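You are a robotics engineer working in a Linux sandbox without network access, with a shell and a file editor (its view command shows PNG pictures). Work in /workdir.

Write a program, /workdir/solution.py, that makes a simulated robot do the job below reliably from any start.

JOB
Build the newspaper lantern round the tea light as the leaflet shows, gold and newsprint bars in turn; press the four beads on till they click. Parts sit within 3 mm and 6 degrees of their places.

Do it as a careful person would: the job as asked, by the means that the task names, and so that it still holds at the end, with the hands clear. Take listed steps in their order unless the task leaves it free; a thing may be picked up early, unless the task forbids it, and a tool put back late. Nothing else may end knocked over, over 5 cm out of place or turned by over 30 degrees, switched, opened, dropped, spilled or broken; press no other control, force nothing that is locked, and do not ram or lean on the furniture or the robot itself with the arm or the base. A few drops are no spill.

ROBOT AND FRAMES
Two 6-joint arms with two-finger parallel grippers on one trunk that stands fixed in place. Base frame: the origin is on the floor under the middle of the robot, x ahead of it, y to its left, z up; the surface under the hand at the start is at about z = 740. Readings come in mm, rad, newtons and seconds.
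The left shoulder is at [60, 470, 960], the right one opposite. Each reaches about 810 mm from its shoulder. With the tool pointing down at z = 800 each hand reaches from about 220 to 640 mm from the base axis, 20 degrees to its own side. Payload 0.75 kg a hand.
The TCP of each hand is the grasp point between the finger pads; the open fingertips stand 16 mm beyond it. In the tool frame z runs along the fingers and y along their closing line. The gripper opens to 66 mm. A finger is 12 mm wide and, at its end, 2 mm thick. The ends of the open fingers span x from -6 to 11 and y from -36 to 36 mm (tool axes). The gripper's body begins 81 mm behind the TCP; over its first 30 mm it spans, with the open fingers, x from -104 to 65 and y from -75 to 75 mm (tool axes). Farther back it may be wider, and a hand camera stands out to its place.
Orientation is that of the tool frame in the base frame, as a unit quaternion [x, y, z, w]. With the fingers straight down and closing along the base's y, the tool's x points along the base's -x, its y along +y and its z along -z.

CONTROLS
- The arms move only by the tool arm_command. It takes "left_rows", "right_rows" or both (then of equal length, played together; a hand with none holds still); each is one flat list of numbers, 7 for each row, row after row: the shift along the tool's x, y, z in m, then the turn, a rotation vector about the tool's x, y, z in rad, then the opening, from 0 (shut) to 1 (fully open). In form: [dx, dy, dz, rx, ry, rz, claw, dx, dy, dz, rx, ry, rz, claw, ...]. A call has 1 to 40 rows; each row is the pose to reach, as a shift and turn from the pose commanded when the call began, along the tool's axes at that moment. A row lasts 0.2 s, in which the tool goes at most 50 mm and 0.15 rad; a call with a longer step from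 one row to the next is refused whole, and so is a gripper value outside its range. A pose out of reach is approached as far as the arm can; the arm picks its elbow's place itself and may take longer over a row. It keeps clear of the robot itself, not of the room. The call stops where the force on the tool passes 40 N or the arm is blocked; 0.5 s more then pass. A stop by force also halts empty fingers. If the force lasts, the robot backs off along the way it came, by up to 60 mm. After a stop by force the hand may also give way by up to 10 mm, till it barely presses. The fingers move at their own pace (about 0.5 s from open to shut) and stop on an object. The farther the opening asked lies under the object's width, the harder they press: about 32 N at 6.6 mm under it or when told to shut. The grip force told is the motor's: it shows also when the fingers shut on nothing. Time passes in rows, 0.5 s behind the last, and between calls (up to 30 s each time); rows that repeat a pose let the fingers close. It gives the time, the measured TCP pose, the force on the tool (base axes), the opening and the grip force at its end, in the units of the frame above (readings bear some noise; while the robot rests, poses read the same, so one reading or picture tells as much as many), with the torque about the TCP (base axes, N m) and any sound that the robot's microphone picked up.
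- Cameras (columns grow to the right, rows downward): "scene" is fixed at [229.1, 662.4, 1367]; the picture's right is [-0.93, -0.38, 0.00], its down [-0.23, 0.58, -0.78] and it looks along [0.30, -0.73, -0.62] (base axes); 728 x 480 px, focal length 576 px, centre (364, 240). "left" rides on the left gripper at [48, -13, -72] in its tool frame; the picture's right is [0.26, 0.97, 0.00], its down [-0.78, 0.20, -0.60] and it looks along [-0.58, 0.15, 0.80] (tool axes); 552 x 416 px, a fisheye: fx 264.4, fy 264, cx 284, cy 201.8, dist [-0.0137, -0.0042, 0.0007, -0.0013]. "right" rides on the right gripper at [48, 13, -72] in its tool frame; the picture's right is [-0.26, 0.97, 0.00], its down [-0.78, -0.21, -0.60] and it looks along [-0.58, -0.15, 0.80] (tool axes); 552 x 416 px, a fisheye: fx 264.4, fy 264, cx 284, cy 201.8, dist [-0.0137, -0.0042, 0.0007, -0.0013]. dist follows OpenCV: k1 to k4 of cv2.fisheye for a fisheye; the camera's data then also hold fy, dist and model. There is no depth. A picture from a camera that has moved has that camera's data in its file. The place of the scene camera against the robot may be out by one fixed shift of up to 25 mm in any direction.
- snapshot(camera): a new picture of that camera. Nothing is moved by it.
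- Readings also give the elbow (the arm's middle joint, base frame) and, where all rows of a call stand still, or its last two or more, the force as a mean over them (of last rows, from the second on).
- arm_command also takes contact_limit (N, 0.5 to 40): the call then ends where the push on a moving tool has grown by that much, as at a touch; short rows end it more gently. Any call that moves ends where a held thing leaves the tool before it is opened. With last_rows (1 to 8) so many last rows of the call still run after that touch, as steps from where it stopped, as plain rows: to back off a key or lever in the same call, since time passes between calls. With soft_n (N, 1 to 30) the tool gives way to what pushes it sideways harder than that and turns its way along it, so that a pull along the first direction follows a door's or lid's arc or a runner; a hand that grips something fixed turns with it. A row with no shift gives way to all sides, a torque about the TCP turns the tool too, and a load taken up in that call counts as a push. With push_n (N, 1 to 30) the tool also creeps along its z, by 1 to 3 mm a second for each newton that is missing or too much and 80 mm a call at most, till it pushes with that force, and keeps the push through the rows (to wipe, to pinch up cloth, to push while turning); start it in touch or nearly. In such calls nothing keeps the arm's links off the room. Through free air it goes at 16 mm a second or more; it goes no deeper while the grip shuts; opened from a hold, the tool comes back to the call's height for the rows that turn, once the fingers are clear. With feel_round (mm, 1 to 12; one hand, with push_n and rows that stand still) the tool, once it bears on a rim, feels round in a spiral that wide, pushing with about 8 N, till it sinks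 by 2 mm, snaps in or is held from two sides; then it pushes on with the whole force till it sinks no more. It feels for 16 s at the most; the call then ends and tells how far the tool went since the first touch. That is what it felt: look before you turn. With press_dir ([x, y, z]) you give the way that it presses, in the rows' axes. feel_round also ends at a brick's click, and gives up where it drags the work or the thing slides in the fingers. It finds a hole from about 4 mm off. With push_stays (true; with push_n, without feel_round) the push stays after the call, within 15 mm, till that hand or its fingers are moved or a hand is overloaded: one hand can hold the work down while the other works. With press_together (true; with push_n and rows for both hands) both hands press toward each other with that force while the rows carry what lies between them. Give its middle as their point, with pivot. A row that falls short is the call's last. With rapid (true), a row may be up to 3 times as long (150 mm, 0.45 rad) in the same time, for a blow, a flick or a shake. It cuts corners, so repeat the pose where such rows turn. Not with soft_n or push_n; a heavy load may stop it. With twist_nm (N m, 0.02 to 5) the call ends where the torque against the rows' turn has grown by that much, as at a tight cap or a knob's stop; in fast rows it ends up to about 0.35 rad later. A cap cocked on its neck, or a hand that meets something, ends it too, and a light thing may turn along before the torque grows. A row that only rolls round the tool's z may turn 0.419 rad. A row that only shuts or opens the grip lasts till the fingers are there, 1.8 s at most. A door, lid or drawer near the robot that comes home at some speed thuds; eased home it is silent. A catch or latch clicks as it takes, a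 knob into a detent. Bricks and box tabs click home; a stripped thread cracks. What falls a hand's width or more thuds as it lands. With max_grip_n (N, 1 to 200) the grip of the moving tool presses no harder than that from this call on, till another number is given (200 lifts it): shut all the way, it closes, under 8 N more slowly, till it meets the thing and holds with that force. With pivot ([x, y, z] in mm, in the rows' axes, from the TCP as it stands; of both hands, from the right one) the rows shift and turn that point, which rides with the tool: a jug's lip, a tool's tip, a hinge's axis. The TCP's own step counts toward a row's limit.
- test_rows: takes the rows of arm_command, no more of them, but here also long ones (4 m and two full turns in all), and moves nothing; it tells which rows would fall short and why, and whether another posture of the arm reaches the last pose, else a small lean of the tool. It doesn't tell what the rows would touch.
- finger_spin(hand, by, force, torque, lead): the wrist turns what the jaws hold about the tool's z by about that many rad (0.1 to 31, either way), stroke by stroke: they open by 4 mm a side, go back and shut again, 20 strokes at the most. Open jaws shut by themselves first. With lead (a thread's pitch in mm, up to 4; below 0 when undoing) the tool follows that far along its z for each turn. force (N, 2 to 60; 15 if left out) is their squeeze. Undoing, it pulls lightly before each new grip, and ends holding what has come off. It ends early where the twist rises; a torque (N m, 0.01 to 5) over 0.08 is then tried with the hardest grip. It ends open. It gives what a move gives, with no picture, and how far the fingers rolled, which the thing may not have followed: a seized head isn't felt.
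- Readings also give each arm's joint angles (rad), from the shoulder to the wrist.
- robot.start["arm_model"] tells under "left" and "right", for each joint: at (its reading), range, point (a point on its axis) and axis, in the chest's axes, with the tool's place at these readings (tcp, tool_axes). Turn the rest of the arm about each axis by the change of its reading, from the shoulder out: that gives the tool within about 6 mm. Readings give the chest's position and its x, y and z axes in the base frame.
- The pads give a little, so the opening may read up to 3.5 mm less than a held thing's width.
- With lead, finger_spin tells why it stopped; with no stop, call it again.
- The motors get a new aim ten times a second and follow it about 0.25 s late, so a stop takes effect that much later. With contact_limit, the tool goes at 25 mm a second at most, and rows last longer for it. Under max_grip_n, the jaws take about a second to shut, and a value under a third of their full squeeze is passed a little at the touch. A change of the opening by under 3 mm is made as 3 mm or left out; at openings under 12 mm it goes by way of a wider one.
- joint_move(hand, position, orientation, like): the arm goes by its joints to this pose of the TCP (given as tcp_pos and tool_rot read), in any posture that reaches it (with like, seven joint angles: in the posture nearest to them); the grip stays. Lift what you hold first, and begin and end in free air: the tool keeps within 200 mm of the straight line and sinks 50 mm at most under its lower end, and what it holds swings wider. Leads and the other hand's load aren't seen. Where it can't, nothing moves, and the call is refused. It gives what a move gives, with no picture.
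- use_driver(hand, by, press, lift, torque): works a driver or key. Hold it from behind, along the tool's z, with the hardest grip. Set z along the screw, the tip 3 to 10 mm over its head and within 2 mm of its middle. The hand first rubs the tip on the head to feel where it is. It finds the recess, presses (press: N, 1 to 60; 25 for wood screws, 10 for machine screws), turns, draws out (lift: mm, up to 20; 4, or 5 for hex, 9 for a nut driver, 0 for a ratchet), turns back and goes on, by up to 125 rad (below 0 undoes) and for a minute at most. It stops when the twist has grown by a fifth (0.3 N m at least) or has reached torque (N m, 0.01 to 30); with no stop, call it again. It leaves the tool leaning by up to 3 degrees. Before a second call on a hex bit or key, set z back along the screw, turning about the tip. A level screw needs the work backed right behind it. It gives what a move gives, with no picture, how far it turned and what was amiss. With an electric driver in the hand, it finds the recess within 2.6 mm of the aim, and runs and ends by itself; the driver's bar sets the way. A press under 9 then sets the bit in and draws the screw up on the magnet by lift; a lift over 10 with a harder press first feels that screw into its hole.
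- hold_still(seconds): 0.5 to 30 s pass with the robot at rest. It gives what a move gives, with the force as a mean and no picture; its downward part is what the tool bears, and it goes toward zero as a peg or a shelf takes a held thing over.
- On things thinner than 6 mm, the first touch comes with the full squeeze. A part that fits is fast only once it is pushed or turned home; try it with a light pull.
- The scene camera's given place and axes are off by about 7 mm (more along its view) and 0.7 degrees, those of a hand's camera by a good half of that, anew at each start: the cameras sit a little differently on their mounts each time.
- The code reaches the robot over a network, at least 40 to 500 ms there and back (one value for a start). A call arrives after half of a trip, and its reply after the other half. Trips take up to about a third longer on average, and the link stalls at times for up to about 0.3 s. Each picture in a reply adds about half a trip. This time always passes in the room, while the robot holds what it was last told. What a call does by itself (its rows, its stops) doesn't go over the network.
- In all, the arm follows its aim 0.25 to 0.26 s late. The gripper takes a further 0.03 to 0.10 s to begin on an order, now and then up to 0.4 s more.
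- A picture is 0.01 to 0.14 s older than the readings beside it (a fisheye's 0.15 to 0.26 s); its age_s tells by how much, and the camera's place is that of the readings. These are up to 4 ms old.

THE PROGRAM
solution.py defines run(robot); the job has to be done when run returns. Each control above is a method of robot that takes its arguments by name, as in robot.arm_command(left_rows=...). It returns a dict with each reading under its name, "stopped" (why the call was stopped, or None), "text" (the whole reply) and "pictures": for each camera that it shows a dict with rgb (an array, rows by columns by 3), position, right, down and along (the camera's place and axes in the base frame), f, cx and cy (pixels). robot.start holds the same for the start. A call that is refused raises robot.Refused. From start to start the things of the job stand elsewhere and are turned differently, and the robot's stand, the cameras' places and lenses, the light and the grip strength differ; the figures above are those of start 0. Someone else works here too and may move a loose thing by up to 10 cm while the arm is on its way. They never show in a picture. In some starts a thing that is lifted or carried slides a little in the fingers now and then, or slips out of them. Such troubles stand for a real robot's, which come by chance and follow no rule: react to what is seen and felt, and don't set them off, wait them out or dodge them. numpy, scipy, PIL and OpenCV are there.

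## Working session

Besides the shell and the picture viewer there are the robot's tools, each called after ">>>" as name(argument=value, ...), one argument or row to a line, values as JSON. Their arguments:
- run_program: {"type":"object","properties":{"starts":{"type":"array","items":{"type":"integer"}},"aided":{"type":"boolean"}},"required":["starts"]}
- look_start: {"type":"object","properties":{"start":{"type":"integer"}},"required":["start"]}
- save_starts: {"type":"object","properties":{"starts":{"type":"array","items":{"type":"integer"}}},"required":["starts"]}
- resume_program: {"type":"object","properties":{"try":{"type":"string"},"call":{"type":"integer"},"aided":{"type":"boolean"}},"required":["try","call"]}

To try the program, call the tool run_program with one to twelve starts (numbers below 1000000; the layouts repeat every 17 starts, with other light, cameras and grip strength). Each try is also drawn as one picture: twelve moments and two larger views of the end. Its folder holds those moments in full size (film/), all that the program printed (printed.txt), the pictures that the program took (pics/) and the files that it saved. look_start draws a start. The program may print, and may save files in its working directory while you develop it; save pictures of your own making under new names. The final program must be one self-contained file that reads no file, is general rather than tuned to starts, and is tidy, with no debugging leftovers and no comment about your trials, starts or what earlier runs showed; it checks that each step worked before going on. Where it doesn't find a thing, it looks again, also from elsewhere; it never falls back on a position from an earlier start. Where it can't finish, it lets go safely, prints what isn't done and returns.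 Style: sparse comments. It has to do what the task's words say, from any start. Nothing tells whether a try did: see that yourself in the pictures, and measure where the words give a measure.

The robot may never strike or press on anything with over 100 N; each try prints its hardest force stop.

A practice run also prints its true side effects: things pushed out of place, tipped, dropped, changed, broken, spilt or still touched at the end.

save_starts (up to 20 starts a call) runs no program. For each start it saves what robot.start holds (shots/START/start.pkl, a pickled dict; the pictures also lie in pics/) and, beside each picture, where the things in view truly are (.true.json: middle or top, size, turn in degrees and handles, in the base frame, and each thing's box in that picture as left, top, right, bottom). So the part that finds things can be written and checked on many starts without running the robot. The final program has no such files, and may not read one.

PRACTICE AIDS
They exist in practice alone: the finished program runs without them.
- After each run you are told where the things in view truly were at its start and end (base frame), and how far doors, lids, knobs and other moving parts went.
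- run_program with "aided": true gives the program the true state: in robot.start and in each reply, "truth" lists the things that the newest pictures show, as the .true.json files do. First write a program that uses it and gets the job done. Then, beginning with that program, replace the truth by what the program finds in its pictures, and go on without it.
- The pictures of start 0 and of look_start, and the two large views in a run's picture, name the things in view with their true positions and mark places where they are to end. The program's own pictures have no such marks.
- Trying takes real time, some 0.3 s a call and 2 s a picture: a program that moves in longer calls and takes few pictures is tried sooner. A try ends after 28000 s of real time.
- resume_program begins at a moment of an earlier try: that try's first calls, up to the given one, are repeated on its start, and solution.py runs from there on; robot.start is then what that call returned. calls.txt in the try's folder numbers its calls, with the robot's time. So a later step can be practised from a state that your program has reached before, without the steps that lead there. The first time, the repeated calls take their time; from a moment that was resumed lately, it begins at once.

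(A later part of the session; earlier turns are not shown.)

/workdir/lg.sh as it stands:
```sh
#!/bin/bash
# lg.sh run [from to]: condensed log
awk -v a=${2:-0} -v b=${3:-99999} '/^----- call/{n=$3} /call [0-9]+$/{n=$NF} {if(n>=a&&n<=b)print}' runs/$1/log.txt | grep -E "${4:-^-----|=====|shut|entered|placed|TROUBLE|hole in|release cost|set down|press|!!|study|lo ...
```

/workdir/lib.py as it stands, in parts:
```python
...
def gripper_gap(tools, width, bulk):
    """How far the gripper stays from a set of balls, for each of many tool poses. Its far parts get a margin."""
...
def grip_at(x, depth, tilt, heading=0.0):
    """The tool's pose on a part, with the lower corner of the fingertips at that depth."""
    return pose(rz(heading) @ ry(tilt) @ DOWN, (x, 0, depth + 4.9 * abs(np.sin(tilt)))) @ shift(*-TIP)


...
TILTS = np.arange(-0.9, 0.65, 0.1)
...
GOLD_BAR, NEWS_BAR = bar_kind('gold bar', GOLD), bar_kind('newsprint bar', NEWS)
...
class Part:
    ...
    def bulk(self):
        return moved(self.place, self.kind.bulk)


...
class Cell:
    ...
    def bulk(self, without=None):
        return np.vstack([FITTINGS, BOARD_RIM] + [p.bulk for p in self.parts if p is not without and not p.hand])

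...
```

View /workdir/v/a.png

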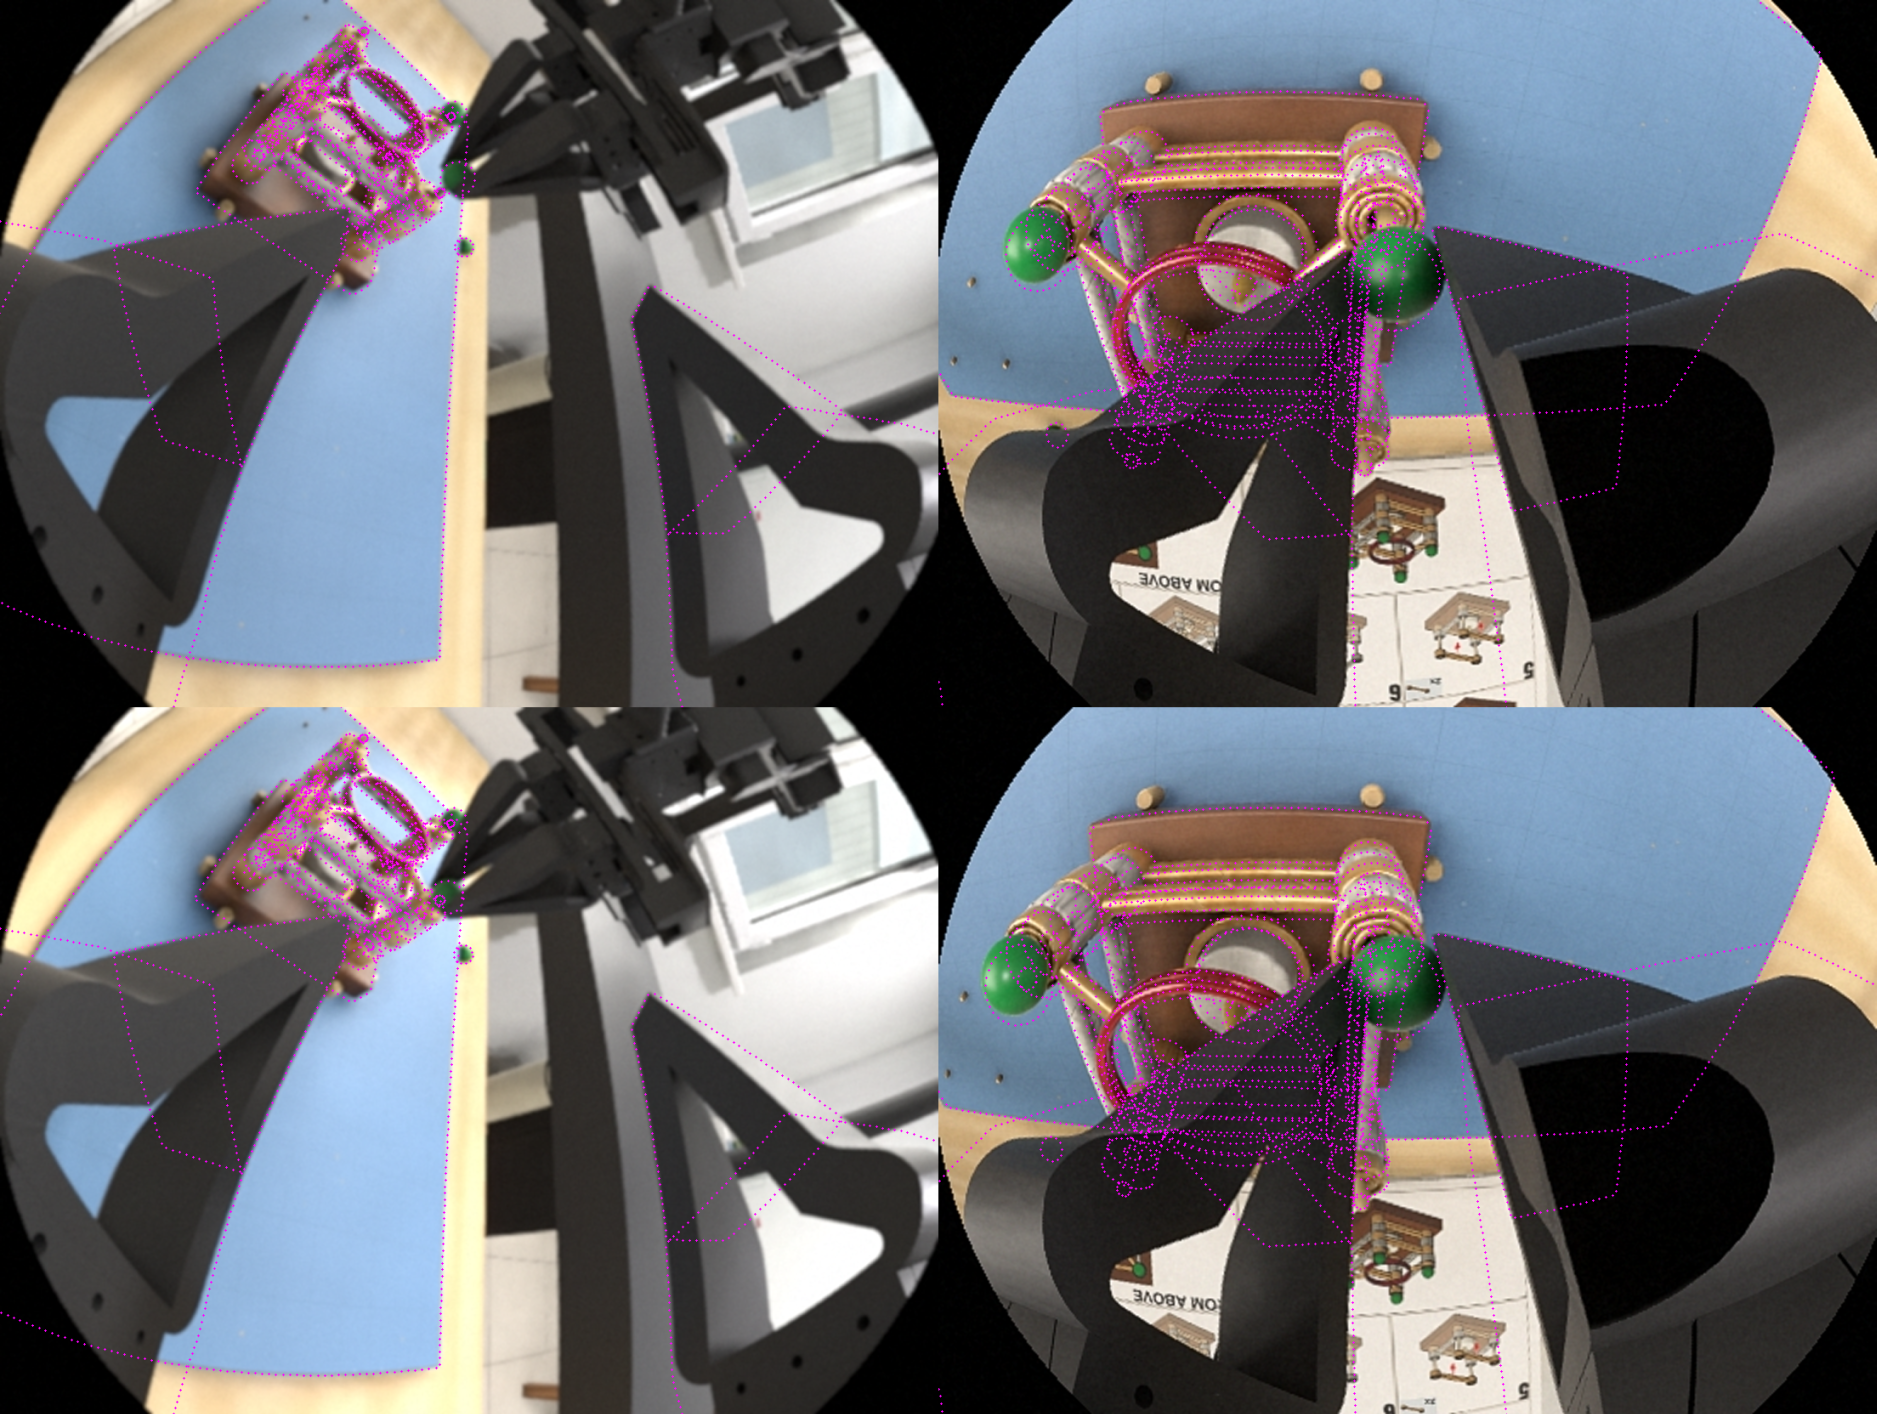

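```bash
cd /workdir && cat src/b_solids.py src/d_view.py
```

```text
# ---------------------------------------------------------------- solids

class Cylinder:
    def __init__(self, start, end, radius, stuff, rims=True):
        start, end = np.array(start, float), np.array(end, float)
        self.centre, self.axis = (start + end) / 2, unit(end - start)
        self.half, self.radius = np.linalg.norm(end - start) / 2, radius
        self.stuff, self.rims = stuff, rims
        self.bound = np.hypot(self.half, radius)

    def hit(self, origin, rays):
        o = origin - self.centre
        oz, dz = o @ self.axis, rays @ self.axis
        dz = np.where(np.abs(dz) < 1e-9, 1e-9, dz)
        a = np.maximum(1 - dz * dz, 1e-12)
        b = rays @ o - oz * dz
        disc = b * b - a * (o @ o - oz * oz - self.radius ** 2)
        root = np.sqrt(np.maximum(disc, 0))
        t0, t1 = (-self.half - oz) / dz, (self.half - oz) / dz
        near = np.maximum((-b - root) / a, np.minimum(t0, t1))
        far = np.minimum((-b + root) / a, np.maximum(t0, t1))
        return np.where((disc > 0) & (near < far) & (near > 0), near, np.inf)

    def outline(self, eye, step):
        o = eye - self.centre
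        height = o @ self.axis
        flat = o - height * self.axis
        away = np.linalg.norm(flat)
        e1 = unit(flat) if away > 1e-6 else swing(UP, self.axis)[:, 0]
        e2 = np.cross(self.axis, e1)
        cos = min(self.radius / max(away, 1e-6), 1.0)
        points, tangents = [np.zeros((0, 3))], [np.zeros((0, 3))]
        if cos < 1:
            count = max(1, int(2 * self.half * away / (o @ o) / step))
            along = ((np.arange(count) + 0.5) / count * 2 - 1)[:, None] * self.half * self.axis
            for sign in (-1, 1):
                points.append(along + self.radius * (cos * e1 + sign * np.sqrt(1 - cos * cos) * e2))
                tangents.append(np.tile(self.axis, (count, 1)))
        if self.rims:
            count = max(8, int(TAU * self.radius / np.linalg.norm(o) / step))
            angles = (np.arange(count)[:, None] + 0.5) * TAU / count
            for sign in (-1, 1):
                a = angles[(np.cos(angles[:, 0]) > cos) != (sign * height > self.half)]
                points.append(self.radius * (np.cos(a) * e1 + np.sin(a) * e2) + sign * self.half * self.axis)
                tangents.append(np.cos(a) * e2 - np.sin(a) * e1)
        return np.vstack(points) + self.centre, np.vstack(tangents)


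class Ball:
    def __init__(self, centre, radius, stuff):
        self.centre, self.bound, self.stuff = np.array(centre, float), radius, stuff

    def hit(self, origin, rays):
        o = origin - self.centre
        b = rays @ o
        disc = b * b - o @ o + self.bound ** 2
        near = -b - np.sqrt(np.maximum(disc, 0))
        return np.where((disc > 0) & (near > 0), near, np.inf)

    def outline(self, eye, step):
        e1, e2, toward = swing(UP, eye - self.centre).T
        sin = min(self.bound / np.linalg.norm(eye - self.centre), 0.99)
        count = max(12, int(TAU * sin / step))
        a = np.arange(count)[:, None] * TAU / count
        rim = np.sqrt(1 - sin * sin) * (np.cos(a) * e1 + np.sin(a) * e2) + sin * toward
        return self.centre + self.bound * rim, np.cos(a) * e2 - np.sin(a) * e1


class Spot:
    """The dark mouth of a hole."""

    def __init__(self, centre, normal, radius):
        self.centre, self.axes, self.bound, self.stuff = np.array(centre, float), swing(UP, normal), radius, HOLE

    def hit(self, origin, rays):
        o, normal = origin - self.centre, self.axes[:, 2]
        depth = -(o @ normal) / np.minimum(rays @ normal, -1e-9)
        return np.where((depth > 0) & (np.linalg.norm(o + depth[:, None] * rays, axis=1) < self.bound), depth - 0.1, np.inf)

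    def outline(self, eye, step):
        e1, e2, normal = self.axes.T
        a = np.arange(10 if unit(eye - self.centre) @ normal > 0.4 else 0)[:, None] * TAU / 10
        return self.centre + self.bound * (np.cos(a) * e1 + np.sin(a) * e2), np.cos(a) * e2 - np.sin(a) * e1


class Hull:
    def __init__(self, corners, stuff):
        corners = np.array(corners, float)
        hull = ConvexHull(corners)
        self.corners, self.centre, self.stuff, self.planes = corners, corners.mean(0), stuff, hull.equations
        self.bound = np.linalg.norm(corners - self.centre, axis=1).max()
        self.edges = [(i, j, corners[np.delete(face, k)])
                      for i, face in enumerate(hull.simplices)
                      for k, j in enumerate(hull.neighbors[i]) if i < j]

    def hit(self, origin, rays):
        slope = rays @ self.planes[:, :3].T
        slope = np.where(np.abs(slope) < 1e-9, 1e-9, slope)
        t = -(self.planes[:, :3] @ origin + self.planes[:, 3]) / slope
        near, far = np.where(slope < 0, t, -np.inf).max(1), np.where(slope > 0, t, np.inf).min(1)
        return np.where((near < far) & (near > 0), near, np.inf)

    def outline(self, eye, step):
        front = self.planes[:, :3] @ eye + self.planes[:, 3] > 0
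        points, tangents = [np.zeros((0, 3))], [np.zeros((0, 3))]
        for i, j, (a, b) in self.edges:
            if front[i] != front[j]:
                share = np.linspace(0, 1, 33)
                rays = unit(a + share[:, None] * (b - a) - eye)
                swept = np.r_[0, np.cumsum(np.linalg.norm(np.diff(rays, axis=0), axis=1))]
                count = int(swept[-1] / step)
                share = np.interp((np.arange(count) + 0.5) / max(count, 1) * swept[-1], swept, share)
                points.append(a + share[:, None] * (b - a))
                tangents.append(np.tile(unit(b - a), (count, 1)))
        return np.vstack(points), np.vstack(tangents)


def box(xs, ys, zs, stuff):
    return Hull([(x, y, z) for x in xs for y in ys for z in zs], stuff)


def hoop(radius, thickness, z, stuff, count=20):
    a = np.arange(count + 1) * TAU / count
    p = np.c_[radius * np.cos(a), radius * np.sin(a), np.full(count + 1, z)]
    return [Cylinder(p[i], p[i + 1], thickness / 2, stuff, rims=False) for i in range(count)]


def cast(bodies, origin, rays):
    """Depth, stuff and body index of what each ray meets first. A body is (solids, pose)."""
    depth = np.full(len(rays), np.inf)
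    stuff, which = np.full(len(rays), UNKNOWN), np.full(len(rays), -1)
    for index, (solids, place) in enumerate(bodies):
        o, d = carry(inv(place), origin), rays @ place[:3, :3]
        for solid in solids:
            to = solid.centre - o
            near = np.flatnonzero(to @ to - np.maximum(d @ to, 0) ** 2 < solid.bound ** 2)
            if len(near):
                t = solid.hit(o, d[near])
                closer = t < depth[near]
                near = near[closer]
                depth[near], stuff[near], which[near] = t[closer], solid.stuff, index
    return depth, stuff, which


# ---------------------------------------------------------------- pictures

GREENNESS = np.float32([-0.45, 1, -0.55])


def blur(image, sigma):
    return cv2.GaussianBlur(np.float32(image), (0, 0), sigma)


class View:
    """A fisheye picture with the camera's pose in the site frame."""

    def __init__(self, picture, camera):
        self.camera = camera
        self.focal = np.array([picture['f'], picture.get('fy', picture['f'])], float)
        self.centre = np.array([picture['cx'], picture['cy']], float)
        self.dist = np.array(picture['dist'], float)
        self.rgb = np.asarray(picture['rgb'], np.float32)
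        logs = np.log(blur(self.rgb, 0.6) + 4)
        self.looks = np.dstack([logs[..., 0] - logs[..., 1], logs[..., 2] - logs[..., 1], logs[..., 1]])
        lit = self.looks[::3, ::3][self.looks[::3, ::3, 2] > 4.2]
        blueness = lit[:, 1] - lit[:, 0]
        self.blue = np.median(lit[blueness > np.percentile(blueness, 97) - 0.12], 0)
        red, blue, level = (self.blue + LOOKS).T
        self.colours = np.exp(level[:, None] + np.c_[red, 0 * red, blue])
        self.level, self.maps = self.looks[..., 2] - self.blue[2], {}
        # Greenness is blind to white highlights; its shade is that of the light which falls on a green thing.
        balanced = np.float32(self.rgb / self.colours[WHITE] * self.colours[WHITE, 1])
        self.green, self.shade = balanced @ GREENNESS, np.log(np.maximum(balanced ** 2.2 @ GREENNESS, 0) + 200) / 2.2
        gripper = np.uint8((self.level < -0.55) & (self.likeness(BLACK, 0.15) > 0.3))
        self.free = 1 - np.float32(cv2.dilate(cv2.morphologyEx(gripper, cv2.MORPH_OPEN, np.ones((15, 15))), np.ones((11, 11))))

    def likeness(self, stuff, tolerance):
        return np.exp(-0.5 * np.sum((self.looks[..., :2] - self.blue[:2] - LOOKS[stuff, :2]) ** 2, -1) / tolerance ** 2)

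    def evidence(self, kind):
        """How much each pixel looks like a kind of part. Gold differs from the table's wood by its fine grain."""
        if kind not in self.maps:
            stuffs = {solid.stuff for solid in kind.shape}
            found = [self.likeness(stuff, tolerance) for stuff, tolerance in
                     ((NEWS, 0.1), (WHITE, 0.1), (GREEN, 0.3), (RED, 0.25)) if stuff in stuffs]
            if kind.shape[0].stuff == GOLD:
                golden = cv2.erode(self.likeness(GOLD, 0.16), np.ones((3, 3))) ** 3 + 1e-4
                mean = blur(self.level * golden, 2.5) / blur(golden, 2.5)
                grain = blur(np.abs(self.level - mean) * golden, 1.5) / blur(golden, 1.5)
                found.append(self.likeness(GOLD, 0.16) * np.clip((grain - 0.015) / 0.04, 0, 1))
            lit = 1 if kind in (BEAD, CROWN) else np.clip((blur(self.level, 1) + 0.95) / 0.4, 0, 1)
            self.maps[kind] = blur(np.max(found, 0) * lit, 1.2)
        return self.maps[kind]

    def pixels(self, rays):
        d = rays @ self.camera[:3, :3]
        r = np.maximum(np.hypot(d[..., 0], d[..., 1]), 1e-9)
        angle = np.arctan2(r, d[..., 2])
        bent = angle * np.polyval(np.r_[self.dist[::-1], 1], np.minimum(angle, 1.4) ** 2)
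        return self.centre + self.focal * d[..., :2] * (bent / r)[..., None]

    def project(self, points):
        return self.pixels(np.asarray(points, float) - self.camera[:3, 3])

    def shows(self, pixels, margin=2):
        size = np.array(self.rgb.shape[1::-1])
        return (np.all((pixels > margin) & (pixels < size - 1 - margin), -1)
                & (np.linalg.norm(pixels - self.centre, axis=-1) < 0.98 * self.focal[0] - margin))

    @staticmethod
    def sample(image, pixels):
        grid = np.ascontiguousarray(pixels, np.float32)
        return cv2.remap(np.float32(image), grid, None, cv2.INTER_LINEAR, borderMode=cv2.BORDER_REPLICATE)


class Edges:
    """The outline points of a body that a view should show, and how well each offset across them fits."""

    CHROMA = np.array([1.0, 1.0, 0.35])
    STEP = 0.5

    def __init__(self, view, solids, place, others, reach, spacing=4.0):
        eye, focal = view.camera[:3, 3], view.focal[0]
        local = carry(inv(place), eye)
        points, outs, inner = [], [], []
        for solid in solids:
            p, tangent = solid.outline(local, spacing / focal)
            out = unit(np.cross(p - local, tangent))
            points.append(p)
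            outs.append(out * np.sign(np.sum(out * (p - solid.centre), 1))[:, None])
            inner.append(np.full(len(p), solid.stuff))
        points, outs, inner = carry(place, np.vstack(points)), np.vstack(outs) @ place[:3, :3].T, np.hstack(inner)
        keep = view.shows(view.project(points), 4)
        points, outs, inner = points[keep], outs[keep], inner[keep]
        far, rays = np.linalg.norm(points - eye, axis=1), unit(points - eye)
        sides = np.cross(rays, outs)
        probes = [(1, 0), (3, 0), (-1.5, 0), (1.5, 2.5), (1.5, -2.5)]
        probes = unit(np.vstack([rays + (a * outs + b * sides) / focal for a, b in probes]))
        depth, stuff, which = (a.reshape(5, -1) for a in cast([(solids, place)] + others, eye, probes))
        outer = stuff[0]
        contrast = (LOOKS[outer] - LOOKS[inner]) * self.CHROMA
        beyond = np.where(inner == HOLE, which == 0, (depth > far - 1) | (stuff == TABLE))
        keep = (np.all(beyond[[0, 1, 3, 4]], 0) & (stuff[1] == outer)
                & (which[2] == 0) & (stuff[2] == inner) & (np.linalg.norm(contrast, axis=1) > 0.13))
        self.points, self.outs, self.inner, self.outer = points[keep], outs[keep], inner[keep], outer[keep]
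        self.scale, contrast = focal / far[keep], contrast[keep]
        self.offsets = np.arange(-reach - 4, reach + 4.1, self.STEP)
        self.score = np.zeros((keep.sum(), len(self.offsets)))
        if not keep.any():
            return
        lines = rays[keep, None] + outs[keep, None] * self.offsets[:, None] / focal
        grids = [view.pixels(lines + k * sides[keep, None] / focal) for k in (-1.3, 0, 1.3)]
        looks = sum(view.sample(view.looks, grid) for grid in grids) / 3 * self.CHROMA
        size = np.linalg.norm(contrast, axis=1)[:, None]
        slope = gaussian_filter1d(np.einsum('nsc,nc->ns', looks, contrast), 2, 1, order=1) / size ** 2
        self.score = np.clip(slope * 7.5, 0, 1.3) * view.shows(grids[1])
        # For the exact place, a mix of the channels that is blind to the shading of the inner stuff.
        inside, outside = view.colours[self.inner], view.colours[self.outer]
        blind = outside - unit(inside) * np.sum(outside * unit(inside), 1)[:, None]
        distinct = np.linalg.norm(blind, axis=1) > 0.07 * np.linalg.norm(outside, axis=1)
        mix = np.where((distinct & (self.inner < BLACK))[:, None], blind, outside - inside)
        profile = np.einsum('nsc,nc->ns', sum(view.sample(view.rgb, grid) for grid in grids), mix)
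        self.sharp = np.maximum(gaussian_filter1d(profile, 2, 1, order=1), 0)
        self.trust = np.minimum(size[:, 0] / 0.45, 1) ** 2

    def peaks(self, expected, width):
        """The best edge near each expected offset, and its strength."""
        rows = np.arange(len(self.score))
        top = np.zeros_like(self.score)
        top[:, 1:-1] = self.score[:, 1:-1] * ((self.score[:, 1:-1] >= self.score[:, :-2])
                                              & (self.score[:, 1:-1] >= self.score[:, 2:]))
        k = np.argmax(np.minimum(top, 0.8) * np.exp(-0.5 * ((self.offsets - expected[:, None]) / (2 * width)) ** 2), 1)
        strength = np.minimum(top[rows, k], 0.8) / 0.8
        near = np.exp(-0.5 * ((np.arange(len(self.offsets)) - k[:, None]) / 4.0) ** 2)
        k = np.clip(np.argmax(self.sharp * near * (self.score > 0.1), 1), 1, len(self.offsets) - 2)
        a, b, c = (self.sharp[rows, k + i] for i in (-1, 0, 1))
        fine = np.clip((a - c) / np.minimum(2 * (a - 2 * b + c), -1e-6), -1, 1)
        return self.offsets[k] + self.STEP * fine, strength


class Fit:
    """A body's pose fitted to views. Its spread holds for shifts and turns of a frame (hinge) fixed in the body."""

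    def __init__(self, sights, guess, spread, reaches=(10, 4), prior=None, hinge=np.eye(4)):
        prior = guess if prior is None else prior
        self.spread = np.diag(np.square(spread)) if np.ndim(spread) == 1 else spread
        stiffness = np.linalg.inv(self.spread)
        self.place, self.cover, self.count = guess, 0.0, 0
        for reach in reaches:
            self.edges = [Edges(view, solids, self.place, others, reach) for view, solids, others in sights]
            edges = [e for e in self.edges if len(e.points)]
            if not edges:
                self.cover, self.count = 0.0, 0
                return
            back = inv(self.place @ hinge)
            points = carry(back, np.vstack([e.points for e in edges]))
            outs = np.vstack([e.outs for e in edges]) @ back[:3, :3].T
            slopes = np.c_[outs, np.cross(points, outs)] * np.hstack([e.scale for e in edges])[:, None]
            trust = np.hstack([e.trust for e in edges])
            cuts = np.cumsum([len(e.points) for e in edges])[:-1]
            pull, move = twist(back @ prior @ hinge), np.zeros(6)
            for width in np.geomspace(reach * 0.6, max(0.7, reach / 8), 7):
                expected = slopes @ move
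                found, strength = np.hstack([e.peaks(x, width) for e, x in zip(edges, np.split(expected, cuts))])
                weight = trust * strength ** 2 / (1 + ((found - expected) / width) ** 2) ** 2 / (1 + width ** 2)
                normal = slopes.T @ (slopes * weight[:, None]) + stiffness
                move = np.linalg.solve(normal, slopes.T @ (weight * found) + stiffness @ pull)
            self.place = self.place @ hinge @ untwist(move) @ inv(hinge)
            self.misses = found - slopes @ move
            self.good = (np.abs(self.misses) < 1.5) & (strength > 0.4)
            self.count, self.spread = int(self.good.sum()), np.linalg.inv(normal)
            self.cover = float(trust @ self.good / trust.sum())
```

```bash
cd /workdir && ./lg.sh 034_start72 75 205 '^-----|=====|shut|entered|placed|TROUBLE|set down|lose|lies|study|find|closer|fit gold|TRUE|confirm' | cut -c1-150 | head -120
```

```text
 [-41.34 -0.11 24.29] TRUE [-41. 0. 25.] yaw 90 tilt 0 call 75
 placed 0.66 -0.61
----- call 75 sim 156 real 279
===== gold bar 10.1 right 2 [102.3 -26.8 7. -0. 0. 1.43] [-42. 0. -1.73 -0.09 -0.6 -0.29]
 fit gold bar [ 0.78 -1.22 -0.01 -0. -0.01 -1.66] 0.94 71
 [103.61 -26.2 6.99] TRUE [103. -27. 7.] yaw 81 tilt 0 call 78
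 fit gold bar [ 0.85 -0.71 -0. -0. -0. -0.83] 0.86 43
 [104.46 -25.49 6.99] TRUE [103. -27. 7.] yaw 81 tilt 0 call 80
 shut 16.5 [-2.01 0.06 0.58 0.62 -0.42 0.73]
 set down 6.2 [ -70. -100. 7.34 -0. -0.01 -0.22]
 lose TRUE [-71. -94. 7.] yaw -8 tilt 0
TROUBLE a gold bar was set down
 find gold bar 1.15 [-71.2 -94. 7. -0. 0. 2.99]
 lies gold bar [-71.2 -94. 7. ] yaw 171 tilt 0 TRUE [-71. -94. 7.] yaw -8 tilt 0
 find gold bar 0.48 [-51.5 -63.7 23.2 0.31 -0.19 2.04]
----- call 94 sim 201 real 356
===== gold bar 6.7 right 0 [-71.2 -94. 7. -0. 0. 2.99] [18. -0. -1.16 1.37 -0. 2.83]
 fit gold bar [-0.55 0.29 -0.01 -0. 0.02 -0.63] 0.67 66
 [-70.7 -94.37 6.99] TRUE [-71. -94. 7.] yaw -8 tilt 0 call 96
 fit gold bar [-1.68 -0.05 0.05 0. -0. 0.66] 0.54 27
 [-69.03 -94.6 7.04] TRUE [-71. -94. 7.] yaw -8 tilt 0 call 99
 confirm 0.49 [-60.8 -95.17 7. -0. -0. 2.99]
 shut 11.5 [-0.08 0.72 -0.65 0.05 -0.03 -0.08]
 set down 6.2 [ -45. -100. 7.02 -0. 0. 3.14]
 lose TRUE [-45. -98. 7.] yaw 2 tilt 0
TROUBLE a gold bar was set down
 find gold bar 1.25 [-45.2 -98. 7. -0. 0. 0.01]
 lies gold bar [-45.2 -98. 7. ] yaw 1 tilt 0 TRUE [-45. -98. 7.] yaw 2 tilt 0
 find gold bar 0.12 [184. -25.5 -5. -0. 0. 1.56]
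----- call 111 sim 235 real 407
===== gold bar 6.8 right 0 [-45.2 -98. 7. -0. 0. 0.01] [-18. 0. -1.16 0. -0.9 0. ]
 fit gold bar [ 1.13 -0.07 -0. 0. -0.01 -1.46] 0.64 65
 [-44.06 -98.06 7. ] TRUE [-45. -98. 7.] yaw 2 tilt 0 call 113
 fit gold bar [1.76 0.75 0.05 0. 0.02 1.72] 0.68 30
 [-42.29 -97.33 7.05] TRUE [-45. -98. 7.] yaw 2 tilt 0 call 116
 shut 11.5 [-0.7 0.17 1.22 -1.15 0.08 -1.21]
 set down 5.9 [ -45. -100. 7.07 -0. 0. -0. ]
 lose TRUE [-46. -96. 7.] yaw 3 tilt 0
TROUBLE a gold bar was set down
 find gold bar 1.28 [-46.8 -96.8 7. -0. 0. 0.04]
 lies gold bar [-46.8 -96.8 7. ] yaw 2 tilt 0 TRUE [-46. -96. 7.] yaw 3 tilt 0
 find gold bar 0.43 [-20. -57.3 24.57 0.4 0.44 1.91]
----- call 128 sim 271 real 456
===== gold bar 6.8 right 0 [-46.8 -96.8 7. -0. 0. 0.04] [-18. 0. -1.16 0. -0.9 0. ]
 fit gold bar [ 1.14 0.11 -0.01 0. -0.01 -1.94] 0.64 66
 [-45.66 -96.65 6.99] TRUE [-46. -96. 7.] yaw 3 tilt 0 call 130
 fit gold bar [ 2.89 0.43 0.08 -0. 0.02 1.96] 0.59 28
 [-42.77 -96.2 7.07] TRUE [-46. -96. 7.] yaw 3 tilt 0 call 133
 fit gold bar [-2.26 0.43 -0. 0. -0.02 -0.36] 0.53 37
 [-45.05 -95.86 7.07] TRUE [-46. -96. 7.] yaw 3 tilt 0 call 135
 confirm 0.44 [-40.27 -98.7 7. 0. 0. 0.04]
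 shut 4.2 [-0.47 0. -0.59 -0.14 -0.13 -0.15]
 fit gold bar [-0.87 -0.21 0.64 -0.07 1.97 -0.27] 0.39 38
 [ 42.34 -0.35 112.24] TRUE [ 42. -7. 109.] yaw 91 tilt 1 call 142
 fit gold bar [-3.18 -0.45 2.87 -0.05 -3.44 0.38] 0.47 39
 [ 42.57 -2.66 114.47] TRUE [ 42. -7. 109.] yaw 91 tilt 1 call 142
 fit gold bar [ 0.09 -0.47 2.21 -0.07 -10.28 0.23] 0.61 67
 [ 42.59 0.61 113.8 ] TRUE [ 42. -7. 109.] yaw 91 tilt 1 call 142
 fit gold bar [ 0.03 -0.47 2.18 -0.02 -10.21 0.27] 0.67 64
 [ 42.59 0.55 113.77] TRUE [ 42. -7. 109.] yaw 91 tilt 1 call 142
 fit gold bar [-0.15 -0.16 2.69 -0.04 -6.53 0.22] 0.64 63
 [ 42.44 0.13 105.6 ] TRUE [ 42. -7. 101.] yaw 91 tilt 3 call 147
 fit gold bar [ 0.39 -0.25 3. -0.2 -6.86 0.16] 0.55 57
 [ 42.53 0.66 105.92] TRUE [ 42. -7. 101.] yaw 91 tilt 3 call 147
 fit gold bar [-0.05 -0.17 2.65 -0.05 -6.75 0.23] 0.62 62
 [ 42.45 0.22 105.56] TRUE [ 42. -7. 101.] yaw 91 tilt 3 call 147
 fit gold bar [-0.16 -0.17 2.73 -0. -6.45 0.22] 0.62 63
 [ 42.45 0.11 105.64] TRUE [ 42. -7. 101.] yaw 91 tilt 3 call 147
 fit gold bar [-0.73 0.04 1.78 -0.26 -8.41 -0.38] 0.63 64
 [ 44. -0.35 100.82] TRUE [43. -7. 98.] yaw 90 tilt 0 call 150
 fit gold bar [-0.57 -0.14 6.94 -0.11 -2.77 -0.66] 0.48 43
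 [ 44.13 -0.28 105.98] TRUE [43. -7. 98.] yaw 90 tilt 0 call 150
 fit gold bar [-0.72 0.04 1.75 -0.27 -8.43 -0.39] 0.63 64
 [ 44.01 -0.33 100.79] TRUE [43. -7. 98.] yaw 90 tilt 0 call 150
 fit gold bar [-0.71 0.04 1.74 -0.27 -8.45 -0.39] 0.63 64
 [ 44.01 -0.33 100.78] TRUE [43. -7. 98.] yaw 90 tilt 0 call 150
 entered 2.8 83.79 73.0
 fit gold bar [ 0.01 0.11 0.19 -0.03 0.15 0.23] 0.64 65
 [ 44.15 -0.01 100.98] TRUE [44. -6. 98.] yaw 90 tilt 0 call 153
 fit gold bar [-0.02 0.11 0.22 -0.01 0.2 0.23] 0.64 65
 [ 44.15 -0.04 101.01] TRUE [44. -6. 98.] yaw 90 tilt 0 call 153
 fit gold bar [ 0.11 0.07 0.11 -0.19 -0.11 0.2 ] 0.62 62
 [ 44.19 0.1 100.93] TRUE [44. -6. 98.] yaw 90 tilt 0 call 153
 fit gold bar [ 0.02 0.11 0.19 -0.03 0.14 0.24] 0.64 65
 [ 44.15 -0. 100.98] TRUE [44. -6. 98.] yaw 90 tilt 0 call 153
 entered 2.73 84.25 73.0
 fit gold bar [ 0.02 -0.04 0.14 -0.12 -0.03 -0.08] 0.61 62
 [ 43.13 -0.28 101.08] TRUE [43. -7. 98.] yaw 90 tilt 0 call 156
 fit gold bar [ 0. -0.04 0.14 -0.12 -0. -0.09] 0.62 64
 [ 43.13 -0.3 101.07] TRUE [43. -7. 98.] yaw 90 tilt 0 call 156
 fit gold bar [ 0.06 -0.04 0.09 -0.19 -0.16 -0.09] 0.6 62
 [ 43.13 -0.23 101.04] TRUE [43. -7. 98.] yaw 90 tilt 0 call 156
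 fit gold bar [ 0.02 -0.04 0.14 -0.13 -0.03 -0.08] 0.61 62
 [ 43.13 -0.28 101.08] TRUE [43. -7. 98.] yaw 90 tilt 0 call 156
 entered 2.15 84.27 73.0
 fit gold bar [ 0.14 0.25 -2.8 -0.07 4.23 0.33] 0.59 53
 [ 42.74 0.37 116.41] TRUE [ 42. -7. 116.] yaw 91 tilt 0 call 160
 fit gold bar [-0.62 0.18 3.75 0.18 -4.21 0.27] 0.49 37
 [ 42.71 -1.48 122.74] TRUE [ 42. -7. 116.] yaw 91 tilt 0 call 160
 fit gold bar [ 0.13 0.25 -2.83 -0.04 4.2 0.32] 0.58 53
 [ 42.74 0.37 116.38] TRUE [ 42. -7. 116.] yaw 91 tilt 0 call 160
 fit gold bar [ 0.18 0.24 -2.79 -0.07 4.23 0.33] 0.59 53
 [ 42.75 0.41 116.43] TRUE [ 42. -7. 116.] yaw 91 tilt 0 call 160
 fit gold bar [-1.43 0.36 2.51 -0.62 -6.68 -0.35] 0.72 68
 [43.9 -2.3 98.62] TRUE [ 47. -6. 100.] yaw 90 tilt 1 call 165
 fit gold bar [-1.39 0.34 2.52 -0.63 -6.68 -0.34] 0.75 73
 [43.91 -2.26 98.64] TRUE [ 47. -6. 100.] yaw 90 tilt 1 call 165
 fit gold bar [-2.12 -0.22 0.53 0.39 2.49 1.39] 0.17 18
 [32.04 -9.29 98.14] TRUE [ 30. -13. 88.] yaw 91 tilt 7 call 170
 fit gold bar [-1.62 -0.4 2.06 0.27 4.19 1.41] 0.17 15
 [32.21 -8.8 99.67] TRUE [ 30. -13. 88.] yaw 91 tilt 7 call 170
 fit gold bar [-2.69 -0.19 0.37 0.4 1.43 1.12] 0.14 21
 [32.02 -9.86 97.98] TRUE [ 30. -13. 88.] yaw 91 tilt 7 call 170
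 fit gold bar [-2.71 -0.29 1.17 0.42 0.09 0.87] 0.11 21
 [32.11 -9.88 98.78] TRUE [ 30. -13. 88.] yaw 91 tilt 7 call 170
TROUBLE a gold bar is not as it should be in the fingers
----- call 171 sim 360 real 613
 set down 6.5 [ -45. -125. 8.05 0.08 -0. -0.48]
 lose TRUE [ -49. -122. 7.] yaw -27 tilt 0
TROUBLE a gold bar was set down
```

```bash
cd /workdir && cat > t59.py <<'E'
from lib import *
np.set_printoptions(precision=1,suppress=True,linewidth=200)
eyes=GOLD_BAR.bulk[np.abs(GOLD_BAR.bulk[:,0])>33]
for depth in (-5,-2.5):
  print('depth',depth,'tilts',TILTS)
  for x in (-18,-9,0,9,18):
    g=np.array([grip_at(x,depth,t) for t in TILTS])
    gap=gripper_gap(g,4.8,eyes)
    print('%4d'%x,' '.join('%5.1f%s'%(a,'*' if abs(x-16*np.tan(t))<22 else ' ') for a,t in zip(gap,TILTS)))
E
python t59.py; grep -h '^===== \(gold\|newsprint\)' runs/03[1-4]*/log.txt | sed 's/  */ /g' | awk '{print $4,$5,$6,$(NF-5),$(NF-3),$(NF-2),$(NF-1),$NF}' | sed 's/[][]//g' | awk '$3==0' | sort -n | tail -32
```

```text
depth -5 tilts [-0.9 -0.8 -0.7 -0.6 -0.5 -0.4 -0.3 -0.2 -0.1 -0.   0.1  0.2  0.3  0.4  0.5  0.6]
 -18  -3.8*  -2.2*  -0.6*   0.2*   1.0*   2.3*   3.6*   4.8*   6.0*   7.1*   8.2*   9.1*   9.1    8.8    8.2    7.4 
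  -9   0.2*   1.6*   3.8*   5.9*   7.8*   9.7*  11.4*  13.0*  14.5*  15.9*  17.2*  18.1*  18.1*  17.6*  14.5*  11.1*
   0   3.4*   6.4*   9.3*  12.1*  14.7*  17.1*  19.3*  21.3*  23.1*  22.6*  20.7*  18.6*  16.3*  13.8*  11.1*   8.3*
   9   7.4   11.2   14.9   17.1*  17.9*  18.3*  18.1*  17.1*  15.8*  14.1*  12.5*  10.8*   9.0*   7.1*   5.1*   3.0*
  18   8.3    9.7    9.0    8.4    9.0    9.3    9.1    8.2*   7.0*   5.6*   4.4*   3.1*   1.8*   0.4*   0.2*  -1.2*
depth -2.5 tilts [-0.9 -0.8 -0.7 -0.6 -0.5 -0.4 -0.3 -0.2 -0.1 -0.   0.1  0.2  0.3  0.4  0.5  0.6]
 -18  -1.6*  -0.0*   0.2*   1.5*   2.6*   3.7*   4.8*   5.8*   6.7*   7.6*   8.5*   9.2*   8.9    8.3    7.8    9.1 
  -9   1.6*   3.7*   5.8*   7.7*   9.5*  11.1*  12.6*  14.0*  15.3*  16.4*  17.5*  18.2*  17.9*  17.2*  16.1*  13.2*
   0   5.6*   8.6*  11.3*  13.9*  16.3*  18.5*  20.5*  22.3*  23.9*  23.4*  21.7*  19.9*  17.8*  15.5*  13.0*  10.4*
   9   9.6   13.4   16.8   16.5*  17.5*  18.1*  18.2*  17.5*  16.4*  14.9*  13.6*  12.1*  10.5*   8.8*   7.0*   5.0*
  18   8.9    8.6    9.2    9.5    8.6    9.1    9.2    8.5*   7.6*   6.4*   5.4*   4.4*   3.3*   2.1*   0.9*   0.1*
1.8 right 0 0. 0. 0.5 0. 
1.9 left 0 0. 0. -0.6 0. 
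1.9 left 0 9. -3.09 0.62 -0. 3.08
1.9 right 0 0. -2.65 0.78 -0. 3.04
1.9 right 0 0. -4.03 -0.31 0. 3.13
2.0 left 0 0. 0. 0.5 0. 
2.0 right 0 0. -2.65 0.78 -0. 3.04
2.1 right 0 0. 0. 0.3 0. 
2.2 left 0 0. -0.93 0. 3. 
2.2 left 0 0. 0. 0.5 0. 
2.3 left 0 0. 0. 0.5 0. 
2.3 left 0 0. 0. 0.6 0. 
2.4 left 0 0. 0. 0.5 0. 
2.5 left 0 0. 0. 0.5 0. 
2.7 left 0 9. -3.09 0.62 -0. 3.08
4.3 right 0 0. 0. -0.9 0. 
4.5 right 0 0. -1.16 1.37 -0. 2.83
4.5 right 0 9. -1.48 1.22 -0. 2.89
4.7 right 0 0. 0. -0.9 0. 
4.9 right 0 0. 0. -0.8 0. 
4.9 right 0 0. 0. -0.9 0. 
5.1 left 0 0. 0. -0.5 0. 
5.3 right 0 0. 0. -0.6 0. 
5.4 right 0 0. 0. -0.6 0. 
5.4 right 0 0. 0. -0.6 0. 
5.5 right 0 0. 0. -0.6 0. 
5.9 right 0 0. 0. -0.6 0. 
6.7 right 0 18. -1.16 1.37 -0. 2.83
6.7 right 0 18. -1.48 1.22 -0. 2.89
6.8 right 0 0. 0. -0.9 0. 
6.8 right 0 0. 0. -0.9 0. 
6.8 right 0 0. 0. -0.9 0. 
```

```bash
cd /workdir && cat dry.py; cat src/a_base.py | sed -n 1,106p
```

```text
# kinematic dry run of the planner on detected layouts
from sv import *
import sys,time,lib,traceback
from aided import flog,LOG
class R:
    class Refused(Exception): pass
class H(Hand):
    def jump(s,q): s.q=s.aim=q; s.synced=True
    def follow(s,path,**k):
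        b=s.cell; Q=np.vstack([s.q,path]); u=np.linspace(0,len(Q)-1,3*len(Q)-2); Q=np.array([np.interp(u,np.arange(len(Q)),c) for c in Q.T]).T
        T=np.array([s.gauge.tool(q) for q in Q]); name=[f.name for f in traceback.extract_stack() if f.filename.endswith('lib.py')]
        if name[-1] in('travel','park') or 'draw_back' in name or (name[-2:]==['pick','line']):
            bulk=b.bulk(); g=b.gap(s,T,s.width if s.load else s.opening,bulk)
            if not s.load and s.opening!=s.width:
                for w in np.linspace(s.width,s.opening,4)[:3]: g[:13]=np.minimum(g[:13],b.gap(s,T[:13],w,bulk))
            if s.load: g=np.minimum(g,load_gap(T@s.load.grasp,s.load.kind.bulk,bulk))
            a=b.apart(s,Q,b.arm_bulk(b.other(s),b.other(s).q))
            if g.min()<min(7,g[0]-1.5,g[-1]-1.5) or g[6:].min(initial=9)<1 or a.min()<3: print('  AUDIT',name[-3:],'gap %.1f ends %.1f %.1f arm %.1f'%(g.min(),g[0],g[-1],a.min()),twist(T[np.argmin(g)]))
        s.go(path); return True
    def go(s,path): s.q=s.aim=path[-1]; s.stopped=None; s.width=s.expect if s.load else s.opening; return True
    def send(s,aims,**k): s.clicked=True; return True
    def grip(s,o,f=0): s.opening=o; s.width=o or s.expect
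class Dry(Builder):
    def look(s,h,*a): 
        class V: camera=h.tool@h.mount
        return V
    def confirm(s,p,h): return 1
    def study(s,p): p.studied=True; list(s.close_views(p.place,4 if p.kind is BEAD else 2))
    def fit(s,b,V,*a):
        class F:
            place=b.place; cover=1; count=50
            def hole_signs(turn=np.eye(3)):
                hole=-b.place[:3,2]
                return np.exp(50*(NORMALS@(hole@turn)-1))*(unit(V[0].camera[:3,3]-b.place[:3,3])@hole>0.4)
        return F
    def measure(s,h): pass
    def pick(s,part,c,hand,hold,grip):
        hand.expect=np.mean(hold.widths) if hold is not ASKEW else 4.8+7*np.sqrt(1-grip[1,1]**2)*(abs(grip[1,1])<0.9)
        super().pick(part,c,hand,hold,grip); hand.width=hand.expect
    def secure(s,p):
        if p.kind is BEAD: s.press(p,0,14)
        p.done=True
    def survey(s):
        s.stale=False; p=s.lost.pop(); s.parts.append(p); P=p.place
        if p.kind is not BEAD: p.place=resting(p.kind,spot_of(P)[None],0)[0]
        elif P[2,2]>0.8: p.place=shift(*P[:2,3],7)
def quiet(*a):
    if (a[0]=='=====' and (a[2]>4.9 or a[4])) or (a[0]=='  release cost' and a[1]>3) or a[0] in('  set down','  tight route') or (a[0]=='TROUBLE' and 'set down' not in str(a[1])): flog(*a[:6])
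for k in map(int,sys.argv[1:]):
    V,T=survey(k); r=R(); r.start=pickle.load(open(f'shots/{k}/start.pkl','rb')); S,_=pickle.load(open(rundir(k)+'/truth.pkl','rb'))
    GOLD_BAR.clear=0.45; b=Builder(r); LOG[0]=None; b.close_views=lambda p,n=2:V; t=time.time(); b.in_vain=2; b.search(V,True); LOG[0]=sys.stdout
    print('#### layout',k,len(b.parts),[(round(np.degrees(np.arccos(p.place[2,2]))),min((x for x in T if x[0] is BEAD),key=lambda x:np.linalg.norm(x[1][:3,3]-p.place[:3,3]))[2]) for p in b.parts if p.kind is BEAD],'%.0fs'%(time.time()-t))
    b.__class__=Dry; del b.close_views; b.lost=[]
    for h in b.hands: h.__class__=H; h.cell=b; h.gauge=Gauge(h.side,S)
    lib.log=quiet; t=time.time()
    try: b.build()
    except Trouble as e: print('GAVE UP',e)
    print('%.0fs'%(time.time()-t)); lib.log=flog
"""Builds the newspaper lantern: tea light, four layers of bars, crown, four beads.

The hand cameras do all the seeing: outlines of solid models are fitted to their pictures, which
tells where the parts are and how far each arm truly is from its readings. Units are mm and rad.
"""
import re
import time
from contextlib import suppress
from functools import partial
from itertools import product
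from operator import itemgetter

import cv2
import numpy as np
from scipy.ndimage import gaussian_filter1d
from scipy.optimize import linear_sum_assignment
from scipy.spatial import ConvexHull, cKDTree
from scipy.spatial.distance import cdist
from scipy.spatial.transform import Rotation

TAU = 2 * np.pi
UP = np.array([0.0, 0.0, 1.0])
first = itemgetter(0)
log = print  # DEV


# ---------------------------------------------------------------- rigid motions

def rot(vector):
    return Rotation.from_rotvec(vector).as_matrix()


def rotvec(matrix):
    return Rotation.from_matrix(matrix[:3, :3]).as_rotvec()


def rx(a):
    c, s = np.cos(a), np.sin(a)
    return np.array([[1, 0, 0], [0, c, -s], [0, s, c]])


def ry(a):
    c, s = np.cos(a), np.sin(a)
    return np.array([[c, 0, s], [0, 1, 0], [-s, 0, c]])


def rz(a):
    c, s = np.cos(a), np.sin(a)
    return np.array([[c, -s, 0], [s, c, 0], [0, 0, 1]])


def pose(turn=None, place=(0, 0, 0)):
    m = np.eye(4)
    if turn is not None:
        m[:3, :3] = turn
    m[:3, 3] = place
    return m


def shift(x=0.0, y=0.0, z=0.0):
    return pose(None, (x, y, z))


def inv(m):
    return pose(m[:3, :3].T, -m[:3, :3].T @ m[:3, 3])


def carry(m, points):
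    return np.asarray(points, float) @ m[:3, :3].T + m[:3, 3]


def twist(m):
    return np.r_[m[:3, 3], rotvec(m)]


def untwist(t):
    return pose(rot(t[3:]), t[:3])


def unit(v):
    v = np.asarray(v, float)
    return v / np.maximum(np.linalg.norm(v, axis=-1, keepdims=True), 1e-12)


def swing(a, b):
    """The least turn that takes direction a to direction b."""
    axis = np.cross(a, b)
    if np.linalg.norm(axis) < 1e-9:
        axis = np.cross(a, np.roll(a, 1) + [0.3, 0, 0])
    return rot(unit(axis) * np.arccos(np.clip(np.dot(unit(a), unit(b)), -1, 1)))


def yaw_of(m):
    return np.arctan2(m[1, 0], m[0, 0])


def roll_of(m):
    return np.arctan2(m[2, 1], m[2, 2])


def tilt_of(m):
    return np.arccos(np.clip(m[2, 2], -1, 1))


def wrap(angle, period=TAU):
    return (angle + period / 2) % period - period / 2
```

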